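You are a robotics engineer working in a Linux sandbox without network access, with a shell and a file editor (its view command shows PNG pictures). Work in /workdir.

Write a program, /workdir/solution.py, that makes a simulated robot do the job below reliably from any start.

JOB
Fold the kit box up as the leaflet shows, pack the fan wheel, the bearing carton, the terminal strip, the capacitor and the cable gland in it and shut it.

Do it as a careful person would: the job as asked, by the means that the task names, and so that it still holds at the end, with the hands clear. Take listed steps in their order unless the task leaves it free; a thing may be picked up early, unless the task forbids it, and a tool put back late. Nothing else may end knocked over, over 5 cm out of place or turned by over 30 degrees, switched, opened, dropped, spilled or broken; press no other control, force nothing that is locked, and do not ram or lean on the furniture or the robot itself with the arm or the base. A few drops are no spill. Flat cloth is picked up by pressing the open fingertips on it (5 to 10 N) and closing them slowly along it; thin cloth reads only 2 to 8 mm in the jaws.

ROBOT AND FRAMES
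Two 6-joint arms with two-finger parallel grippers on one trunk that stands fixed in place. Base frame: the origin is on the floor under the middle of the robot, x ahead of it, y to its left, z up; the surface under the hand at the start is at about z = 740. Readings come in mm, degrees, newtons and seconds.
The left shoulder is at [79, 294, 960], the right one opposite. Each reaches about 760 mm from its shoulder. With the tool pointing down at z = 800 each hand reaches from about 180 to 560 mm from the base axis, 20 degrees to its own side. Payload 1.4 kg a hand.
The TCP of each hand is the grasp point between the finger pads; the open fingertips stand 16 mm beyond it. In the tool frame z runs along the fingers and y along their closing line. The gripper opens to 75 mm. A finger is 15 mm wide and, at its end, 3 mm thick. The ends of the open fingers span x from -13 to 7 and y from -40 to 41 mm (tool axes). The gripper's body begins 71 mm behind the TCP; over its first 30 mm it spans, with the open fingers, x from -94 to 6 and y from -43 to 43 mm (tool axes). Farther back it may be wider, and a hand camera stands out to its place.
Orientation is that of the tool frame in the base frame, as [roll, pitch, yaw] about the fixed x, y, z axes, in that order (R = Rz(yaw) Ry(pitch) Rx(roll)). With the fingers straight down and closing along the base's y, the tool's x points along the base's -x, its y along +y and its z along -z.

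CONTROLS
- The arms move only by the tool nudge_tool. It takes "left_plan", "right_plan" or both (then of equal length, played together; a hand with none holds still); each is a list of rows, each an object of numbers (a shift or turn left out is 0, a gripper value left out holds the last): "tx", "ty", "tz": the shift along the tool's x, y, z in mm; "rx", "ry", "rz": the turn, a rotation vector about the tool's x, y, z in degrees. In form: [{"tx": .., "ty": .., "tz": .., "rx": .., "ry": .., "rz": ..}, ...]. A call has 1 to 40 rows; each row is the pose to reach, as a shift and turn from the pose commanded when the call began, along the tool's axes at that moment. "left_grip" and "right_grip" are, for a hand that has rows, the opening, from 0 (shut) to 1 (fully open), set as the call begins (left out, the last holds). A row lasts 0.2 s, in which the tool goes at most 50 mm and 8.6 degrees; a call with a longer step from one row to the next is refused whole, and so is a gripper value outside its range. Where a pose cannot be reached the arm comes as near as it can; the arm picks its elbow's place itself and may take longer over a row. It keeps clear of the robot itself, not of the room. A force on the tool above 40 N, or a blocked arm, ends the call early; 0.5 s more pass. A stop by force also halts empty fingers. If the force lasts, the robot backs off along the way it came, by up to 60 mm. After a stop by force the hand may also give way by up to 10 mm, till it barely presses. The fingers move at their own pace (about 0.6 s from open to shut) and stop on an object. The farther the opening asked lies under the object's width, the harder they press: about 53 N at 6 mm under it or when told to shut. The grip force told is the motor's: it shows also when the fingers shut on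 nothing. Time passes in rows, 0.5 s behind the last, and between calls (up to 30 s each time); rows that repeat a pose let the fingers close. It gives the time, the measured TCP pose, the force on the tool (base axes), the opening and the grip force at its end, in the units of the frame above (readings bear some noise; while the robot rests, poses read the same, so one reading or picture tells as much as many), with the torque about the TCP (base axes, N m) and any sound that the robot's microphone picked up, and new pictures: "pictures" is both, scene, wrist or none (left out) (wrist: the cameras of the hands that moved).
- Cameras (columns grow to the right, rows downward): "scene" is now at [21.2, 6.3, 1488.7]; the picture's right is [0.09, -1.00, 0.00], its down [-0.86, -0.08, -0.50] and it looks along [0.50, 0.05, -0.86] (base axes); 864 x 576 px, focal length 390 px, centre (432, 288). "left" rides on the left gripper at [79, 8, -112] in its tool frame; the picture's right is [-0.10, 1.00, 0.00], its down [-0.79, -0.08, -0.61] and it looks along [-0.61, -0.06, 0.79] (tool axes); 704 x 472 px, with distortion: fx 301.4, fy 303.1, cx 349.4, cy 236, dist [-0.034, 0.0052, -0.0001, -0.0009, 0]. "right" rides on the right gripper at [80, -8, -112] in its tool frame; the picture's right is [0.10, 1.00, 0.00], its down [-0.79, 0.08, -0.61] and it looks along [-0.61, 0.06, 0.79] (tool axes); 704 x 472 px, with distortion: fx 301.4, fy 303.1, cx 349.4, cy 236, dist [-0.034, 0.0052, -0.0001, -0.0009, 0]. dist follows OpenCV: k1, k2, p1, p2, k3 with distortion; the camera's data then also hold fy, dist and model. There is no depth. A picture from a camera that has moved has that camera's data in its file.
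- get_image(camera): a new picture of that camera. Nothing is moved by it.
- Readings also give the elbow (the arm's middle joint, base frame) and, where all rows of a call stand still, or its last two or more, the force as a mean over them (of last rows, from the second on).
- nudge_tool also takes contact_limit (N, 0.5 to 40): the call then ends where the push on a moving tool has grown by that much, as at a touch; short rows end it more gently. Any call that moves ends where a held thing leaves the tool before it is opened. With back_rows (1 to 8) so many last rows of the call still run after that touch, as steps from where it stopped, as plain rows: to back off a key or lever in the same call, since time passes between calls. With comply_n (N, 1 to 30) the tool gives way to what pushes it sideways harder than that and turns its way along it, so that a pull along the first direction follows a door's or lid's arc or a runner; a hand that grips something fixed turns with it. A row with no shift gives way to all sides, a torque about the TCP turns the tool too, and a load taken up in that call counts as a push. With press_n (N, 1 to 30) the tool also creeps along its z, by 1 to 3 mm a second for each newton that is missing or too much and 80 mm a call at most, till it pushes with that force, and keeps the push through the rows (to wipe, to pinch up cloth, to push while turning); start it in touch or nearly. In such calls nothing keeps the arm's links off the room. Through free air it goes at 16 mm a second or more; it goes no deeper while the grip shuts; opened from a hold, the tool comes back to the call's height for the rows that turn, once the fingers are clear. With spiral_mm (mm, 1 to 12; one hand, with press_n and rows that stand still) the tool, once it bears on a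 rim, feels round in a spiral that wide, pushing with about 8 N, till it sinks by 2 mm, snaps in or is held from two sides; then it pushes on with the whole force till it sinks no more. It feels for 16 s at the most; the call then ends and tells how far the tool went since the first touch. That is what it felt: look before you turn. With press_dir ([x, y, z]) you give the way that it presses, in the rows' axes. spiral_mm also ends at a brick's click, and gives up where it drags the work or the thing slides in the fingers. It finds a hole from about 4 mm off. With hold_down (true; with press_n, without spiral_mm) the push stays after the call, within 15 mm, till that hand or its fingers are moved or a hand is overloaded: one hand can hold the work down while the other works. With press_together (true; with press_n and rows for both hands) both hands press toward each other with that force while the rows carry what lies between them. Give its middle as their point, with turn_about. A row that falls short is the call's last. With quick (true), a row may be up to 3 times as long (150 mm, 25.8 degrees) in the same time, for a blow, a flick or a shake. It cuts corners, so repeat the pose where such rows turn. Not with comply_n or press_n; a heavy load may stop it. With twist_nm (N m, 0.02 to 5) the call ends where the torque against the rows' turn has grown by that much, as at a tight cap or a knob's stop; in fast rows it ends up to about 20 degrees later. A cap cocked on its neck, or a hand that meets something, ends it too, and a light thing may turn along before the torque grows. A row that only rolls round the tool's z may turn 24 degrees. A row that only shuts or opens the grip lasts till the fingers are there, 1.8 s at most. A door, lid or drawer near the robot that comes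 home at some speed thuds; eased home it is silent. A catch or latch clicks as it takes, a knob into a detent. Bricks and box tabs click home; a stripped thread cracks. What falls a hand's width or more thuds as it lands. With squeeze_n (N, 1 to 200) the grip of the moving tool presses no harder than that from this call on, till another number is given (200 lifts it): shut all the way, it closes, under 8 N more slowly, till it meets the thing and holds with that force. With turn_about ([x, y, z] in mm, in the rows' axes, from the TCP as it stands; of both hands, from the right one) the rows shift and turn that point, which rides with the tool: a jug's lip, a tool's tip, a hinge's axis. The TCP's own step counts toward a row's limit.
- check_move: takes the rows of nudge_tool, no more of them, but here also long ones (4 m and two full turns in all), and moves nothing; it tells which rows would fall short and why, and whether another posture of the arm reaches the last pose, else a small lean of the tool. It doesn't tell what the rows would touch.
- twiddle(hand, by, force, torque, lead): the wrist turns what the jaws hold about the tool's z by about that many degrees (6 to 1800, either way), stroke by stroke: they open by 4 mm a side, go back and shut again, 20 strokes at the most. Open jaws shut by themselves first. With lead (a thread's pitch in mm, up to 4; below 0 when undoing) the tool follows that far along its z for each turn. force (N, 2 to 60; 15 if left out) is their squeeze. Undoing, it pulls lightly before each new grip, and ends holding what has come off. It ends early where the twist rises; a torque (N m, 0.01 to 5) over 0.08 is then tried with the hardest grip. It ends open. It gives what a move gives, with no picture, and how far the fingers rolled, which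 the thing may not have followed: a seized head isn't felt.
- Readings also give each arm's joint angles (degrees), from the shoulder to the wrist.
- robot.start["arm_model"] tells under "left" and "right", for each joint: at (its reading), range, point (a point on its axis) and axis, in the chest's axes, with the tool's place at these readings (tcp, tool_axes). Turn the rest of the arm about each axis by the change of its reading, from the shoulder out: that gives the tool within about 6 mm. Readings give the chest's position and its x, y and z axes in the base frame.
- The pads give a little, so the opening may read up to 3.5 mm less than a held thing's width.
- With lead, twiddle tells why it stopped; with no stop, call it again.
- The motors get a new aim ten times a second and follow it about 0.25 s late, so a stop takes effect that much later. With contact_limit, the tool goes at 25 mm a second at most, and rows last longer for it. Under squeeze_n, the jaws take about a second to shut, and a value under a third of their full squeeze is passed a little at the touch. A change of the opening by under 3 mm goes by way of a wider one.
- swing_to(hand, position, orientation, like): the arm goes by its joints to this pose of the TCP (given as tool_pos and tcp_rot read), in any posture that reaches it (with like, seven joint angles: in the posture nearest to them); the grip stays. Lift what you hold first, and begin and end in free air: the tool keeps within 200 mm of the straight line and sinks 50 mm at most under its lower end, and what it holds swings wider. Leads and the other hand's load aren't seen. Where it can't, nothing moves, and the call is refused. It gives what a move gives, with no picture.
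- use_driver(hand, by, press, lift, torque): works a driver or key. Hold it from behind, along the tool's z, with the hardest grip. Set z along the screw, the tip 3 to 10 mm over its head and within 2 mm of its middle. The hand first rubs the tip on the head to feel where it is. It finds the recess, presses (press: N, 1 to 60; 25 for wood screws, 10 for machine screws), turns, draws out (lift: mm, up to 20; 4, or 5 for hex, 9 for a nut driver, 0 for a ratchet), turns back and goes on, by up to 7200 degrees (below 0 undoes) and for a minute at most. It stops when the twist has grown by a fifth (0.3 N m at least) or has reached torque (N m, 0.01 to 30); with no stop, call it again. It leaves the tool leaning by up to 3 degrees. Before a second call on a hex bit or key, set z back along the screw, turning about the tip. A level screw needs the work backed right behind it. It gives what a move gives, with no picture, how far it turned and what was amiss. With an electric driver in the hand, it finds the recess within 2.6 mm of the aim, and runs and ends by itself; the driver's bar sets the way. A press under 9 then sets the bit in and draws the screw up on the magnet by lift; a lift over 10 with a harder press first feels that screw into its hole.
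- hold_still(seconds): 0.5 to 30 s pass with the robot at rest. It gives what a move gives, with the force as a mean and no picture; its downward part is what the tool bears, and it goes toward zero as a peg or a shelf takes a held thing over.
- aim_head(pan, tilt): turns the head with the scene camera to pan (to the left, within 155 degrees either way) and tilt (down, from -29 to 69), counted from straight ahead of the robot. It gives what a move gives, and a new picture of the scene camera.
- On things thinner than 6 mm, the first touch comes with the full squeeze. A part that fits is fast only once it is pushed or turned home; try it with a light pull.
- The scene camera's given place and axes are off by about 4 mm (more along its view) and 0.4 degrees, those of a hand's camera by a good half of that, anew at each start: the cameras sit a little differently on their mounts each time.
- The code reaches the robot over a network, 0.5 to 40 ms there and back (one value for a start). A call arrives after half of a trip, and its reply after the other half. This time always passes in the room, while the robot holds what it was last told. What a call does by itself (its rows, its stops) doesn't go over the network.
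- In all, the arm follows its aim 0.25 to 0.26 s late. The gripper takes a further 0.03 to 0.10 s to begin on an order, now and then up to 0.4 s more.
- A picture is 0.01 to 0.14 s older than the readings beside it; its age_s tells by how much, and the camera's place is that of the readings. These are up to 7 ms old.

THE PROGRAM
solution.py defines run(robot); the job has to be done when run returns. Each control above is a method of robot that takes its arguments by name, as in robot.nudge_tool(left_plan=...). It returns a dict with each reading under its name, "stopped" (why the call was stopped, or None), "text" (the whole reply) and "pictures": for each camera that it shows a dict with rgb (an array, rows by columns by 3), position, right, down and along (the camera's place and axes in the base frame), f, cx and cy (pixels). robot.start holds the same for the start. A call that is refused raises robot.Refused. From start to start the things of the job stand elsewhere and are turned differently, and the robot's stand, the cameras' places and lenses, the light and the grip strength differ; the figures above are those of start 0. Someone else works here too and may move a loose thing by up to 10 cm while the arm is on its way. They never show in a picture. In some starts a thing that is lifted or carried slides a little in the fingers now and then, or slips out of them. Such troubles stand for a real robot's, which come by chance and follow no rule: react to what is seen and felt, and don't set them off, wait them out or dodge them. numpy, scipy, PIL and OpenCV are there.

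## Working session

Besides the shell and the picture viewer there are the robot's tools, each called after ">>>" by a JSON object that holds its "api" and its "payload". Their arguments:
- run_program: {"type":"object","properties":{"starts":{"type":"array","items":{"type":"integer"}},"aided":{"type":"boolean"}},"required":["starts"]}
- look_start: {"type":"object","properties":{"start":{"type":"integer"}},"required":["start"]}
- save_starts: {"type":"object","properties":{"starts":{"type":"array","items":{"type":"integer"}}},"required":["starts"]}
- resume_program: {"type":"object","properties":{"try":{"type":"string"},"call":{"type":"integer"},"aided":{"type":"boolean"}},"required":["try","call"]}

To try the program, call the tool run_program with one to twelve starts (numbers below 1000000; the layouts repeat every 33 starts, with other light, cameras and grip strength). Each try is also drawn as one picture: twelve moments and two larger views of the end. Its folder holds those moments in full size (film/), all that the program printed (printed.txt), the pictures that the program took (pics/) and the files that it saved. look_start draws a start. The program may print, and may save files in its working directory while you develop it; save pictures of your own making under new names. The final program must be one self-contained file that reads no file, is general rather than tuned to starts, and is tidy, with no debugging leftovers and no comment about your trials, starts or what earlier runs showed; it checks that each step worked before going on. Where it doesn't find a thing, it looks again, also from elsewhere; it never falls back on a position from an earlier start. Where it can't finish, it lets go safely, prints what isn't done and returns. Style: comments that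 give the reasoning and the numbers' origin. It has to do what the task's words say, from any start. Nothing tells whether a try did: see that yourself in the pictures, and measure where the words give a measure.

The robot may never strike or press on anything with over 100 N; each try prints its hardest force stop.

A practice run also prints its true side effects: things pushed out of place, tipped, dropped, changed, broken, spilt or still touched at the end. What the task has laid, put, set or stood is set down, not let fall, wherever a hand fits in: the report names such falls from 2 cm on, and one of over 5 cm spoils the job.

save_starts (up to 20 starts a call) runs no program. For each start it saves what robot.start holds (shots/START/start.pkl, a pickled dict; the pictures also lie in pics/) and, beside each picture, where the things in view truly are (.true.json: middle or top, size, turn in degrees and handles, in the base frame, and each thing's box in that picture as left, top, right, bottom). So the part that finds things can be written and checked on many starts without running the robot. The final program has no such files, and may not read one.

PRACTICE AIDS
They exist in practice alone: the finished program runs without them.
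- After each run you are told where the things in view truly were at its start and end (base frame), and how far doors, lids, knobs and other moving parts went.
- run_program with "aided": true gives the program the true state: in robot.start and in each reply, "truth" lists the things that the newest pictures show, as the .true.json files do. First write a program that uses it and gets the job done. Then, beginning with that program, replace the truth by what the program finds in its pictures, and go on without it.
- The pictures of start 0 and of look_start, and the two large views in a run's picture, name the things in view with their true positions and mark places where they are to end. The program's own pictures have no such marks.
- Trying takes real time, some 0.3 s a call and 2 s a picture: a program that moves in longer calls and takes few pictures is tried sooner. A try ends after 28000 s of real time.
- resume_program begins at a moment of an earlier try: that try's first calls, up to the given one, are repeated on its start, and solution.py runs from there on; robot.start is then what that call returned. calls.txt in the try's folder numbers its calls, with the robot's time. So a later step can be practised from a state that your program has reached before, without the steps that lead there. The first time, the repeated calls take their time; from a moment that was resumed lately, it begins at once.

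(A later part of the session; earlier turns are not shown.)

```bash
cd /workdir && ls runs | tail -15 && wc -l src/*.py && cat src/h_lid.py
```

```text
090_start25
090_start26
090_start8
091_start0
091_start15
091_start22
091_start23
091_start24
091_start25
091_start27
091_start28
091_start29
091_start30
091_start31
091_start32
   105 src/a_geom.py
   118 src/b_box.py
   248 src/c_view.py
   369 src/d_arm.py
   122 src/e_calib.py
   181 src/f_parts.py
   283 src/g_folds.py
   211 src/h_lid.py
   497 src/j_job.py
    15 src/k_run.py
  2149 total
# ---------------------------------------------------------------------------------- the lid

class Lid:
    """The lid in the box frame, from the back wall's angle and the lid's own slope."""

    def __init__(self, back, slope):
        self.back, self.slope = back, slope
        self.hinge = np.array([BACK + WALL * cos(back), 0, CARD / 2 + WALL * sin(back)])
        self.up = np.array([cos(slope), 0, sin(slope)])
        self.inward = np.array([-sin(slope), 0, cos(slope)])

    @classmethod
    def of(cls, box):
        return cls(box["back wall"], box["back wall"] + box["lid"])

    def towards(self, back, slope, share):
        return Lid(self.back + share * (back - self.back), self.slope + share * (slope - self.slope))

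    def wing(self, side, angle, slant, along, tilt=0, clear=0):
        """Pinches a wing `along` mm from the hinge, the fingers `slant` degrees off its crease.

        With a `tilt` the jaws stand that much farther round than the wing, and bend it as they
        shut.  `clear` draws the hand back along its fingers.
        """
        out = side * cos(angle) * V + sin(angle) * self.inward
        place = self.hinge + 107 * side * V + along * self.up + 20 * out
        behind = cos(slant) * self.up + sin(slant) * out
        aim = pointing(place + clear * behind, -behind, cos(slant) * out - sin(slant) * self.up)
        return aim.moved(about(place, side * tilt * self.up))

    def flap(self, side, angle, tilt=0, clear=0):
        out = cos(angle) * self.up + sin(angle) * self.inward
        place = self.hinge + LID * self.up + 66 * side * V + 14 * out
        return pointing(place + clear * out, -out, side * V).moved(about(place, -tilt * V))


def pinch(hand, aim, clear, jaw):
    """Slips the open fingers over a panel's edge and shuts them; `aim` takes the clearance."""
    hand.swing(aim(clear).raised(max(0, 70 - aim(clear).frame[2, 3])))
    hand.go(aim(clear), speed=120, grip=jaw)
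    hand.go(aim(0), speed=80)
    hand.go(aim(0), grip=0, squeeze=200)
    if hand.jaw < 1:
        raise Trouble("there is no card between the fingers")


def unpinch(hand, aim):
    """Lets go of the lid where it rests by itself, and takes both hands away."""
    hand.go(aim(0), speed=80, turn=7)
    hand.go(aim(0), grip=30)
    hand.go(aim(60), speed=120)
    hand.park()
    hand.other.rise(100)


def raise_lid(hand, box):
    """Lifts lid and back wall by a wing, and then bends the crease between them."""
    lid, angle = Lid.of(box), box[f"{hand.name} wing"]
    tilt = max(28 - angle, 0)

    def held(back, slope, force=(0, 0, 0), clear=0):
        return Lid(back, slope).wing(hand.side, 26, 80, 62, clear=clear).pushing(force)

    hold_down(hand.other, (-20, 45 * hand.side), -25 * UP, 30)
    pinch(hand, lambda clear: lid.wing(hand.side, angle, 80, 62, tilt, clear), 42, 40)
    path = [lid.towards(90, 90, share) for share in np.linspace(0.2, 1, 5)]
    hand.go(*(held(on.back, on.slope, on.slope / 36 * on.inward + 2 * on.up) for on in path),
            speed=80, turn=7)
    hand.rig.wait(8)
    hand.go(held(60, 90, -2 * UP), held(27, 92, -6 * UP), speed=80, turn=7)
    hand.rig.wait(8)
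    unpinch(hand, lambda clear: held(44, 76, clear=clear))


def fold_wing(hand, box):
    """Pinches the wing on this hand's side and twists it inward about its crease."""
    lid, angle, raised = Lid.of(box), box[f"{hand.name} wing"], Lid(57, 97)
    tilt = max(25 - angle, 0)

    def held(on, angle, tilt=0, clear=0):
        return on.wing(hand.side, angle, 38, 82, tilt, clear)

    hold_down(hand.other, (-22, -64 * hand.side), -25 * UP, 0, lean=32, twist=-10)
    pinch(hand, lambda clear: held(lid, angle, tilt, clear), 55, 50)
    # The wrist turns far enough only while the lid is drawn upright.
    way = [held(lid.towards(raised.back, raised.slope, share),
                angle + tilt + share * (100 - angle - tilt)) for share in np.linspace(0, 1, 7)[1:]]
    way += [held(raised, a) for a in (110, 120, 130, 137, 143.5, 150)]
    hand.go(*hand.feasible(way) or way, speed=80, turn=7)
    hand.rig.wait(8)
    hand.go(*(held(raised, a) for a in (137, 123, 110)), speed=80, turn=7)
    unpinch(hand, lambda clear: held(Lid(lid.back, lid.slope + 2), 88, clear=clear))


def fold_flap(hand, box):
    lid, angle = Lid.of(box), box["flap"]
    tilt = max(42 - angle, 0)
    hold_down(hand.other, (-25, -62 * hand.side), -25 * UP, 12)
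    pinch(hand, lambda clear: lid.flap(hand.side, angle, tilt, clear), 45, 50)
    hand.go(*(lid.towards(38, 62, share).flap(hand.side, angle + tilt + share * (108 - angle - tilt))
              for share in np.linspace(0, 1, 7)[1:]), speed=80, turn=7)
    hand.rig.wait(8)
    hand.go(Lid(40, 70).flap(hand.side, 85), speed=80, turn=7)
    unpinch(hand, lambda clear: lid.flap(hand.side, 60, clear=clear))


def carry_box(hand, route):
    """Takes the box by its double front wall and slides it along a route of poses."""
    side = hand.side * V
    grasp = pointing([-63, 0, 24], -side * sin(14) - UP * cos(14), side)
    hand.reach(grasp, 90, grip=36)
    hand.go(grasp, grip=0, squeeze=200)
    if hand.jaw < 5:
        raise Trouble("the front wall is not between the fingers")
    hand.go(*(grasp.raised(1).moved(inverse(route[0].frame) @ box.frame) for box in route),
            speed=80, turn=6)
    hand.go(hand.aim, grip=34)
    hand.go(hand.aim.moved(pose(place=-60 * hand.aim.frame[:3, 2])), speed=120)


SPAN, FORK = 50, 60                         # the openings of the hands before and behind the box


def lower_lid(front, back, lid):
    """One hand stands before the box as a stop.  The other comes from behind with open fingers:
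    the lower pushes the back wall up, and the upper brings the lid down till the wings are in."""
    def stop(force):
        return front.aim(1, 28, -45, (-force, 0))

    def fork(out, z, lean, inward, down=0):
        return back.aim(out, z, lean, (-inward, -down), FORK)

    front.hand.swing(front.aim(14, 90, -45))
    front.hand.go(front.aim(12, 28, -45), stop(0), speed=80, grip=0)
    back.hand.swing(fork(125, 70, -70, 0))
    low = min(33, lid.hinge[2] + 7)             # higher up it would fold the lid and not the wall
    back.hand.go(fork(110, low + 2, -72, 0), speed=100, grip=FORK)
    front.hand.rig.move({front.hand: [stop(1), stop(4), stop(7)],
                         back.hand: [fork(45, low, -72, 1), fork(15, 33, -72, 4), fork(0, 35, -72, 7)]},
                        speed=50)
    front.hand.rig.move({front.hand: [stop(7), stop(5), stop(3)],
                         back.hand: [fork(0, 35, -55, 7, 1), fork(0, 35, -45, 5, 3),
                                     fork(0, 35, -36, 3, 4)]})
    if back.hand.now[2, 3] > back.hand.aim.frame[2, 3] + 7:
        raise Trouble("the lid does not come down")


def on_lid(front, slope, lean, reach, inward=0, down=0):
    """The front hand's inner finger on the lid at this slope, the outer `reach` from the hinge."""
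    along = reach - SPAN * cos(lean + slope)
    out = along * cos(slope) + SPAN * cos(lean) - BACK - 68
    z = WALL + CARD + along * sin(slope) - SPAN * sin(lean)
    return front.aim(out, z, -lean, (-inward, -down), SPAN)


def amid_lid(front, slope, lean, down):
    """The same finger pressing 72 mm from the hinge, with the other wide open beyond the wall."""
    return front.aim(72 * cos(slope) - BACK - 68, WALL + CARD + 72 * sin(slope), -lean,
                     (0, -down), -JAW)


def backing(back, inward, down=0):
    """The back hand with one finger behind the back wall and the other on the lid."""
    return back.aim(0, 35, -40, (-inward, -down), FORK)


def tuck_flap(front, back):
    """With one finger on the lid and the other on the flap, the front hand pushes the flap in
    behind the front wall, while the other hand backs the box."""
    def both(fronts, backs, **options):
        front.hand.rig.move({front.hand: fronts, back.hand: backs}, **options)

    # The back wall as it is felt is surer than as it was seen.
    felt = np.clip(back.outer_finger + 1, -15, 15) * U
    front.point, back.point = front.point + felt, back.point + felt
    both([front.aim(30, 35, -40), front.aim(35, 120, -15)], [backing(back, 0, 3)], speed=100)
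    both([on_lid(front, 46, 0, 152), on_lid(front, 32, 0, 152, 0, 1),
          on_lid(front, 23, 5, 150, 0, 1.5)],
         [backing(back, 0, 3), backing(back, 0, 1), backing(back, 1)], grip=SPAN)
    for stage in ((22, 5, 120, 7, 2), (12, 9, 120, 7, 4)):
        both([on_lid(front, *stage)], [backing(back, 7)])
    if front.hand.now[2, 3] > front.hand.aim.frame[2, 3] + 4:
        raise Trouble("the flap has landed on the front wall")
    # The flap's edge is now behind the wall.  The finger lets go of it, or its friction would
    # hold the lid up.
    both([amid_lid(front, 11, 7, 6), amid_lid(front, 6, 2, 9), amid_lid(front, 0, -3, 13)],
         [backing(back, 2)], grip=JAW)
    both([amid_lid(front, 4, -3, 0), amid_lid(front, 28, 0, 0)], [backing(back, 0)], push=5)


def press_home(front, back):
    """Presses the lid down with the front hand's inner finger, while the outer one passes the
    wall.  Tells whether the lid was felt to be right down."""
    rig = front.hand.rig
    rig.move({front.hand: [on_lid(front, 20, 12, 163), on_lid(front, 10, 12, 163, 0, 2),
                           on_lid(front, 0, 12, 163, 0, 5), on_lid(front, 0, 12, 163, 2, 10)],
              back.hand: [backing(back, 0)] * 3 + [backing(back, 6)]}, grip=SPAN)
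    rig.wait(5)
    # On a shut lid the hand rests 7 mm under its aim, and on a flap outside the wall 4 mm over it.
    home = abs(front.hand.now[2, 3] - front.hand.aim.frame[2, 3] + 7) < 6
    rig.move({front.hand: [on_lid(front, 0, 12, 163), on_lid(front, 30, 12, 170)],
              back.hand: [backing(back, 0), back.aim(25, 60, -40, jaw=FORK)]})
    return home


def print_shows(box, view):
    """Whether the blue band on the lid's outside lies where it does on a shut box."""
    band = np.mgrid[30:51:4, -70:71:4, 49:50].reshape(3, -1).T
    warm = view.sample(view.warm, view.project(apply(box.frame, band)))
    return np.median(warm) < 0.13               # the band has -0.05, an open box 0.3 or more
```

```bash
cd /workdir && cat src/j_job.py src/k_run.py
```

```text
# ---------------------------------------------------------------------------------- the job

# Where the box stands for each stage (x, y, heading), so that both hands reach what they fold.
SIDES_AT, FRONT_AT = (370, -5, 0), (375, -15, -90)
PACK_AT, SHUT_AT = (345, 5, 0), (375, -20, -90)
POSE = ["x", "y", "heading"]
TRAY = {"front wall": 89.5, "wall top": 80, "inner wall": 99, "left side": 89, "right side": 89,
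        "left front ear": 89.5, "right front ear": 89.5}        # as the locked tabs hold them
SHUT = {"back wall": 88, "lid": 95, "flap": 84, "left wing": 88, "right wing": 88}
STOWAGE = (-48, -102), (63, 102)            # the floor (u, v) that the flap and wings leave free
CARRY, OVER_WALL = 33, 60                   # a part's foot just clears the others, or the wall
PLATE_EDGE = np.mgrid[170:171, -420:421:12, 830:861:15].reshape(3, -1).T    # the robot's own front


def over_part(place, facing, lean, floor=0):
    """Grasp in the base frame, with the fingertips 5 mm above what the part stands on."""
    side = np.array([cos(facing), sin(facing), 0])
    tip = np.r_[place[:2], TABLE_Z + floor + 5 + 7 * sin(abs(lean))] - 6 * sin(lean) * side
    return pointing(tip, -side * sin(lean) - UP * cos(lean), side)


class Job:
    """What is known of the box and the parts, and the steps of the work with their checks."""

    def __init__(self, robot):
        self.rig, self.parts = Rig(robot), kit_parts()
        self.left, self.right = self.rig.left, self.rig.right
        self.box = self.station = self.table = self.view = self.gaze = None
        self.locked = self.lid_home = False

    # ------------------------------------------------------------------------------ looking

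    def believe(self, box):
        self.box, self.rig.frame, self.rig.obstacles = box, box.frame, box.skin()

    def fitted(self, box, scans):
        """The box fitted to the latest picture: its place, then the creases named in each scan."""
        view, fits = self.view, []
        # The search widens till the edges agree: as expected, moved, or turned any way.
        for turns in (None, np.arange(-24, 25, 4), np.arange(-180, 180, 5)):
            guess = box if turns is None else match_outline(box, view, turns)
            guess = refine_box(guess, view, POSE)
            for ranges in scans:
                guess = scan_creases(guess, view, ranges)
            loose = [name for name in CREASES
                     if abs(guess[name]) > 3 and not (self.locked and name in TRAY)]
            guess = refine_box(guess, view, POSE + loose, (4, 3, 2, 2))
            fits.append((Edges(guess, view).score(), guess))
            if agreement(guess, view) > (0.85 if turns is None else 0.62):
                break
        return max(fits, key=lambda fit: fit[0])[1]

    def observe(self, expected=None, *scans):
        """Brings the box up to date.  A right fit agrees by 0.7 or more, a wrong one by 0.3."""
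        box = self.box.but(expected or {})
        self.rig.obstacles = np.concatenate([self.box.skin(), box.skin()])
        for aside in (0, -20, 20):
            self.view = self.rig.look(self.gaze + [aside, 0])
            guess = self.fitted(box, scans)
            if agreement(guess, self.view) > 0.45:
                self.believe(guess)
                return
        raise Trouble("the box is not to be seen")

    def find_blank(self):
        for self.gaze in np.array([(0, 58), (0, 50), (-12, 64), (12, 58)]):
            self.view = self.rig.look(self.gaze)
            box = match_outline(Box().at(400, 0, 0), self.view, np.arange(-180, 180, 4))
            self.box = refine_box(box, self.view, POSE)
            if agreement(self.box, self.view) > 0.6:
                self.rig.camera_error = scene_camera_error(self.box, self.view)
                self.observe()
                self.table = Table(self.view, self.box)
                return
        raise Trouble("the blank is not to be seen")

    def calibrate(self, hand):
        """Calibrates on the blank, and again if somebody has moved it meanwhile."""
        for _ in range(3):
            before, agreed = self.box, True
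            try:
                calibrate(hand, before)
            except Trouble:
                agreed = False
            self.observe()
            if agreed and abs(six_of(inverse(before.frame) @ self.box.frame)).max() < 1.5:
                return
        raise Trouble(f"the {hand.name} arm cannot be calibrated")

    # ------------------------------------------------------------------------------ trying

    def let_go(self):
        """Takes the load off, opens the fingers and lifts the hands clear of the box."""
        low = [hand for hand in self.rig.hands.values()
               if (self.rig.frame @ hand.now)[2, 3] < TABLE_Z + 200]
        for hand in low:
            with suppress(Trouble):
                hand.turn_joints(Aim(hand.now))
            opening = min(hand.jaw + 14, JAW)
            for _ in range(3):                  # a stop by force also halts the fingers
                with suppress(Trouble):
                    hand.go(hand.aim, grip=opening, squeeze=200)
                    break
        barred = []
        for hand in low:
            # Backing out along the fingers frees them from whatever they straddle.
            backed = hand.aim.moved(pose(place=-45 * hand.aim.frame[:3, 2]))
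            try:
                hand.go(hand.eased(backed), hand.eased(backed.raised(55)), speed=100)
            except Trouble:
                barred.append(hand)
        for hand in barred:                     # the other arm is now out of its way
            with suppress(Trouble):
                hand.go(hand.eased(hand.aim.raised(80)), speed=100)

    def achieve(self, what, done, action, review, tries=3, passable=None):
        """Does an action and reviews the result till it is done, or at the last passable."""
        for _ in range(tries):
            if done():
                return
            try:
                action()
            except Trouble as trouble:
                print(f"{what}: {trouble}; looking again")
                self.let_go()
            review()
        if not (passable or done)():
            raise Trouble(f"{what} did not work")

    # ------------------------------------------------------------------------------ moving the box

    def clear_of_leaflet(self, box):
        spare = self.table.spare(np.concatenate(box.outlines()))
        return box.but({"x": box["x"] + min(spare - 10, 0)})

    def stand(self, x, y, heading):
        """The box at about that place, drawn back or aside as far as the leaflet demands."""
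        options = [self.clear_of_leaflet(self.box.at(x, y + aside, heading + turn))
                   for aside in (0, -25, 25, -50) for turn in (0, -8, 8)]
        return min(options, key=lambda box: x - box["x"] + 0.3 * abs(box["y"] - y)
                   + 0.8 * abs(box["heading"] - heading))

    def ear_stand(self, hand, box):
        """The box, or a better stand if the hand would meet the robot's body at its front ear."""
        def root(box):
            return apply(box.frame, [-BACK, hand.side * SIDEWAYS, 0])[0]

        def cost(box):
            return 2 * max(290 - root(box), 0) + abs(box["heading"]) + 0.2 * abs(box["y"])

        others = [self.clear_of_leaflet(box.at(SIDES_AT[0], y * hand.side, turn * hand.side))
                  for y in (-80, 0, 70, 135) for turn in (0, -10, -22)]
        return box if root(box) > 265 else min(others, key=cost)

    def route(self, start, goal):
        """Poses from one to the other.  A half turn takes the lid by the right, which is free."""
        turn = wrap(goal["heading"] - start["heading"])
        turn += 360 * (turn < -150)
        places = np.linspace([start[key] for key in POSE],
                             [goal["x"], goal["y"], start["heading"] + turn], 13)
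        return [start] + [self.clear_of_leaflet(start.at(*place)) for place in places[1:]]

    def place_box(self, x, y, heading):
        self.station = self.stand(x, y, heading)
        self.move_box()

    def move_box(self, slack=1):
        """Brings the box to its station, if it is farther off than the hands' reach allows for."""
        goal, expected = self.station, {}

        def there():
            off = abs(six_of(inverse(goal.frame) @ self.box.frame))
            return np.hypot(*off[:2]) < 17 * slack and off[5] < 7 * slack

        def slide():
            route = self.route(self.box, goal)
            route = [box for box in route if abs(box["heading"] - route[0]["heading"]) <= 100]
            expected.update({key: route[-1][key] for key in POSE})
            if self.locked:
                carry_box(self.right, route)
            else:
                slide_box(self.rig, route)
            self.box = route[-1]

        self.achieve("moving the box", there, slide, lambda: self.observe(expected), tries=5)

    # ------------------------------------------------------------------------------ the parts

    def locate(self, part):
        """Finds a part with the scene camera, or else with a hand's camera over each side."""
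        if part.find(self.view, self.table.wide):
            return
        for y in (330, -330, 130, -130):
            hand = self.left if y > 0 else self.right
            for x in (300, 420):
                aim = pointing([x, y, TABLE_Z + 190], [0.2, 0, -1], -U)
                hand.swing(aim.moved(inverse(self.rig.frame)))
                hand.go(hand.aim, grip=JAW)
                if part.find(hand.look(), self.table.wide):
                    return
            hand.park()
        raise Trouble(f"the {part.name} is not to be seen")

    def review(self, part):
        self.observe()
        self.locate(part)

    def inside(self, part):
        u, v, _ = apply(inverse(self.box.frame), [*part.place, TABLE_Z])
        return abs(u) < BACK and abs(v) < SIDEWAYS

    def grasps(self, part, crosswise):
        """Each hand, facing and lean that reaches the part and the gap it leaves, easiest first."""
        options, floor = [], CARD * self.inside(part)
        things = np.concatenate([self.box.skin()]
                                + [other.skin() for other in self.parts if other is not part])
        things = things[things[:, 2] > TABLE_Z + 2 * CARD * self.inside(part)]
        step = 30 if part.round else 90 if crosswise or part.size[0] == part.size[1] else 180
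        for hand, facing in product(self.rig.hands.values(), part.yaw + np.arange(0, 360, step)):
            askew = abs(wrap(facing - bearing(*(hand.arm.points[0][:2] - part.place))))
            cost = 0.1 * askew + part.width(facing) - 0.2 * hand.side * part.place[1]
            # Leaning more than 42 degrees, the camera would meet the table.
            for lean in (0, 10, 20, 28, 35, 42, -15, -28):
                if askew > 108 or cost > 300:
                    break
                aim = over_part(part.place, facing, lean, floor)
                if (clearance(aim, JAW, PLATE_EDGE) > 11
                        and min(hand.arm.room(aim.raised(z).frame) for z in (0, 45)) > 2):
                    gap = min(clearance(aim, part.width(facing) + 20, things), 14)
                    options.append((cost + abs(lean) - 4 * gap, hand, facing, lean, gap))
                    cost += 200                 # a second lean is only for want of better
        if not options:
            raise Trouble(f"the {part.name} is out of reach")
        return [option[1:] for option in sorted(options, key=lambda option: option[0])]

    def take(self, part, crosswise):
        """Grips the part by the easiest grasp that the robot allows; returns hand and lean."""
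        self.rig.frame = np.eye(4)
        for hand, facing, lean, gap in self.grasps(part, crosswise):
            aim = over_part(part.place, facing, lean, CARD * self.inside(part))
            with suppress(Refusal):
                hand.other.park()
                hand.swing(hand.eased(aim.raised(90)))
                if len(hand.feasible([aim.raised(45), aim])) == 2:
                    break
        else:
            raise Trouble(f"the {part.name} is out of reach")
        width = part.width(facing)
        hand.go(aim.raised(45), speed=150, grip=min(width + np.clip(14 + gap, 8, 28), JAW),
                squeeze=200)
        hand.go(aim, speed=70)
        hand.go(aim, grip=0, squeeze=30)
        if not 10 < hand.jaw < 1.45 * width:
            raise Trouble(f"the {part.name} is not in the fingers")
        return hand, lean

    @staticmethod
    def set_down(part, hand, way, aim, opening):
        """Carries the part along a way, lowers it till it bears on something and lets go."""
        try:
            lifted = hand.aim.raised(CARRY)
            hand.go(lifted, hand.midway(lifted, way[0]), *way, speed=130, turn=8)
            hand.go(aim.raised(10), speed=80)
            hand.go(aim.raised(-1).pushing(-2.5 * UP), speed=20)
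        finally:
            part.place = hand.now[:2, 3]        # also where to look for it if it has slipped out
        if hand.jaw < 8:
            raise Trouble(f"the {part.name} has slipped out")
        hand.go(Aim(hand.now), grip=min(hand.jaw + opening, JAW), squeeze=200)
        hand.go(*(hand.eased(hand.aim.raised(z)) for z in (60, 140)), speed=150)

    def working_area(self):
        """The map's cells that the box and the hands will sweep while it is folded."""
        flat, turned = self.stand(*SIDES_AT), self.stand(*FRONT_AT)
        boxes = self.route(self.box, flat)
        for hand in self.rig.hands.values():
            boxes += self.route(self.ear_stand(hand, flat), turned)
        area = paint([cell_of(outline) for box in boxes for outline in box.outlines()]) > 0
        return area | (map_distance([flat["x"], flat["y"]]) < 190)

    def free_spot(self, part, room, shoulder, lean):
        """The nearest place for a part that is clear, on the table and within easy reach."""
        span = map_distance(shoulder)
        # Each need that a cell falls short of counts against it, the table's edge above all.
        needs = [(20, part.radius + 15 - distance_to(~self.table.top)),
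                 (4, part.radius + 32 - room), (4, 250 - MAP_X),
                 (4, span - 425 - 4 * min(lean, 0)), (4, 260 + 4 * max(lean, 0) - span),
                 (0.1, map_distance(part.place))]
        needs += [(5, part.radius + other.radius + 40 - map_distance(other.place))
                  for other in self.parts if other is not part]
        best = sum(weight * np.maximum(need, 0) for weight, need in needs).argmin()
        return np.array([MAP_X.flat[best], MAP_Y.flat[best]])

    def set_aside(self, part, room):
        """Moves a part that is in the way, or that only a leaning hand reaches, to a free spot."""
        def clear():
            return room[tuple(np.round(cell_of(part.place)).astype(int))] > part.radius + 18

        def settled():
            return clear() and abs(self.grasps(part, True)[0][2]) < 20

        def move():
            hand, lean = self.take(part, True)
            shoulder = hand.arm.points[0][:2]
            spot = self.free_spot(part, room, shoulder, lean)
            aim = over_part(spot, bearing(*(shoulder - spot)), lean)
            self.set_down(part, hand, [aim.raised(CARRY)], aim, 22)

        self.achieve(f"setting the {part.name} aside", settled, move, lambda: self.review(part),
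                     tries=5, passable=clear)

    def make_room(self):
        for part in self.parts:
            self.locate(part)
        room = distance_to(self.working_area())
        # The outer ones first, which frees their places for the others.
        for part in sorted(self.parts, key=lambda part: -abs(part.place[1])):
            self.set_aside(part, room)

    def footprint(self, part):
        """The least and the greatest u and v of a part."""
        corners = apply(inverse(self.box.frame), part.corners(part.place, part.yaw, [0]))[:, :2]
        return corners.min(0), corners.max(0)

    def free_berth(self, part):
        """The part's berth, moved as far as the parts in the box make it needful."""
        spots = np.mgrid[-30:45:2, -84:85:2].reshape(2, -1).T
        half = part.size[1::-1] / 2
        low, high = np.array(STOWAGE)
        gap = np.minimum(spots - half - low, high - half - spots).min(1)
        for other in self.parts:
            if other is not part and self.inside(other):
                low, high = self.footprint(other)
                apart = np.maximum(low - spots, spots - high) - half - [8, 0]   # 8 for a finger
                gap = np.minimum(gap, apart.max(1))
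        cost = np.linalg.norm(spots - part.berth, axis=1) + 20 * np.maximum(6 - gap, 0)
        return spots[cost.argmin()]

    def packed(self, part):
        low, high = self.footprint(part)
        return (low > STOWAGE[0]).all() and (high < STOWAGE[1]).all()

    def pack(self, part):
        def move():
            hand, lean = self.take(part, False)
            frame, facing = self.box.frame, self.box["heading"] + 90 * hand.side
            berth = over_part(apply(frame, [*self.free_berth(part), 0]), facing, lean, CARD)
            way = [berth.raised(CARRY)]
            if not self.inside(part):
                u, v, _ = apply(inverse(frame), [*part.place, TABLE_Z])
                corner, gate = (over_part(apply(frame, [15, np.sign(v) * wide, 0]), facing, lean)
                                for wide in (SIDEWAYS + 125, SIDEWAYS + 55))
                # It stays low till it is beside the box, so that it has not far to fall, and
                # from behind it comes round a corner, so that the hand's body misses the lid.
                way = [hand.eased(corner.raised(CARRY))] * int(u > 15) + [
                    gate.raised(CARRY), gate.raised(OVER_WALL), berth.raised(OVER_WALL - CARD)]
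            self.set_down(part, hand, way, berth, 9)

        self.locate(part)
        self.achieve(f"packing the {part.name}", lambda: self.packed(part), move,
                     lambda: self.review(part), tries=6)

    def check_packing(self):
        """A part may have pushed another one about, so all are looked at once more."""
        for part in self.parts:
            self.pack(part)

    # ------------------------------------------------------------------------------ the folds

    def fold(self, what, done, action, review, **options):
        """As `achieve`, but a box that has been pushed off its station is first brought back."""
        def attempt():
            self.move_box(slack=2)
            action()

        self.achieve(what, done, attempt, review, **options)

    def side(self, hand):
        name = f"{hand.name} side"
        expected = {name: 88, f"{hand.name} front ear": -12, f"{hand.name} back ear": -12}
        self.fold(f"folding the {name}", lambda: self.box[name] > 72,
                  lambda: fold_side(hand, self.box[name]),
                  lambda: self.observe(expected, {name: np.arange(0, 125, 6)}))

    def ears(self, hand):
        names = {-1: f"{hand.name} front ear", 1: f"{hand.name} back ear"}
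        scans = [{name: np.arange(-20, 125, 6)} for name in names.values()]

        def unfolded():
            return [end for end, name in names.items() if self.box[name] < 64]

        self.station = self.ear_stand(hand, self.box)
        self.move_box()
        self.fold(f"folding the {hand.name} ears", lambda: not unfolded(),
                  lambda: fold_ears(hand, unfolded()),
                  lambda: self.observe(dict.fromkeys(names.values(), 84), *scans))

    def upright(self, hand):
        name = f"{hand.name} side"
        self.fold(f"straightening the {name}", lambda: self.box[name] > 83,
                  lambda: straighten_side(hand, self.box[name]),
                  lambda: self.observe({}, {name: np.arange(60, 110, 4)}),
                  tries=1, passable=lambda: self.box[name] > 70)

    def first_bend(self, holder, end, name):
        self.fold(f"bending the {name}", lambda: self.box[name] > 13,
                  lambda: tip_over_wall(holder, end),
                  lambda: self.observe({name: 18}, {name: np.arange(0, 50, 3)}),
                  tries=4, passable=lambda: self.box[name] > 9)

    def front(self):
        names = "front wall", "wall top", "inner wall"
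        sprung = [dict(zip(names, np.c_[list(angles)])) for angles in (
            (20, 0, 0), (45, 5, 5), (45, 40, 40), (70, 40, 40), (70, 63, 80), (86, 63, 80))]
        # Locked, the three creases make 268 degrees; a wall that has sprung out again has 230.
        self.fold("rolling the front wall", lambda: sum(self.box[name] for name in names) > 255,
                  lambda: roll_front(self.left), lambda: self.observe(TRAY, *sprung),
                  passable=lambda: self.rig.clicks >= 2)
        self.box, self.locked = self.box.but(TRAY), True

    def observe_lid(self, expected, *scans):
        """As `observe`, after a search over the two creases that carry the lid."""
        self.observe(expected, {"back wall": np.arange(10, 70, 7), "lid": np.arange(0, 65, 7)},
                     *scans)

    def lid(self):
        self.fold("raising the lid", lambda: Lid.of(self.box).slope > 58,
                  lambda: raise_lid(self.right, self.box),
                  lambda: self.observe_lid({"back wall": 44, "lid": 31}))

    def wing(self, hand):
        name = f"{hand.name} wing"
        # Below 80 degrees a wing may land on the side wall instead of inside it.
        self.fold(f"folding the {name}", lambda: self.box[name] > 80,
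                  lambda: fold_wing(hand, self.box),
                  lambda: self.observe_lid({name: 86}, {name: np.arange(0, 115, 6)}),
                  passable=lambda: self.box[name] > 72)

    def flap(self):
        self.fold("folding the flap", lambda: self.box["flap"] > 45,
                  lambda: fold_flap(self.right, self.box),
                  lambda: self.observe_lid({"flap": 60}, {"flap": np.arange(0, 100, 6)}))

    def shut(self):
        def close():
            front, back = Across(self.left, (-68, 0), -U), Across(self.right, (68, 0), U)
            lower_lid(front, back, Lid.of(self.box))
            tuck_flap(front, back)
            self.lid_home = press_home(front, back)

        def review():
            # Only the flap's friction holds the lid, so it is now down or else wide open.
            if self.lid_home:
                self.rig.obstacles = self.box.but(SHUT).skin()
            self.view = self.rig.look(self.gaze)
            shut = self.fitted(self.box.but(SHUT), [{"lid": np.arange(72, 97, 4)}])
            if print_shows(shut, self.view):
                self.believe(shut)
            else:
                self.lid_home = False
                self.observe_lid({"back wall": 40, "lid": 36}, {"flap": np.arange(45, 100, 9)})

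        # The picture tells the slope of a lowered lid only to 7 degrees, so it is also felt.
        self.fold("shutting the lid", lambda: self.lid_home, close, review, tries=4,
                  passable=lambda: Lid.of(self.box).slope > 176)

    def steps(self):
        """The work in the leaflet's order."""
        left, right = self.left, self.right
        return [
            ("find the blank", self.find_blank),
            ("calibrate the left arm", self.calibrate, left),
            ("calibrate the right arm", self.calibrate, right),
            ("make room", self.make_room),
            ("lay the blank straight", self.place_box, *SIDES_AT),
            ("fold up the left side", self.side, left),
            ("fold up the right side", self.side, right),
            ("fold in the left ears", self.ears, left),
            ("fold in the right ears", self.ears, right),
            ("straighten the left side", self.upright, left),
            ("straighten the right side", self.upright, right),
            ("turn the front wall to the left hand", self.place_box, *FRONT_AT),
            ("bend the front wall", self.first_bend, left, -1, "front wall"),
            ("roll the front wall over", self.front),
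            ("bend the back wall", self.first_bend, right, 1, "back wall"),
            ("turn the box back", self.place_box, *PACK_AT),
            ("raise the back wall and the lid", self.lid),
            ("fold in the left wing", self.wing, left),
            ("fold in the right wing", self.wing, right),
            ("fold the flap", self.flap),
            *((f"pack the {part.name}", self.pack, part) for part in self.parts),
            ("check the packing", self.check_packing),
            ("turn the lid to the right hand", self.place_box, *SHUT_AT),
            ("shut the lid", self.shut),
        ]




def run(robot):
    job = Job(robot)
    steps = job.steps()
    for count, (_, step, *arguments) in enumerate(steps):
        try:
            step(*arguments)
        except Trouble as trouble:
            job.let_go()
            with suppress(Trouble):
                job.rig.park()
            print(f"Stopped: {trouble}. Not done: {'; '.join(rest[0] for rest in steps[count:])}.")
            return
    print("The box is folded, packed and shut.")
```

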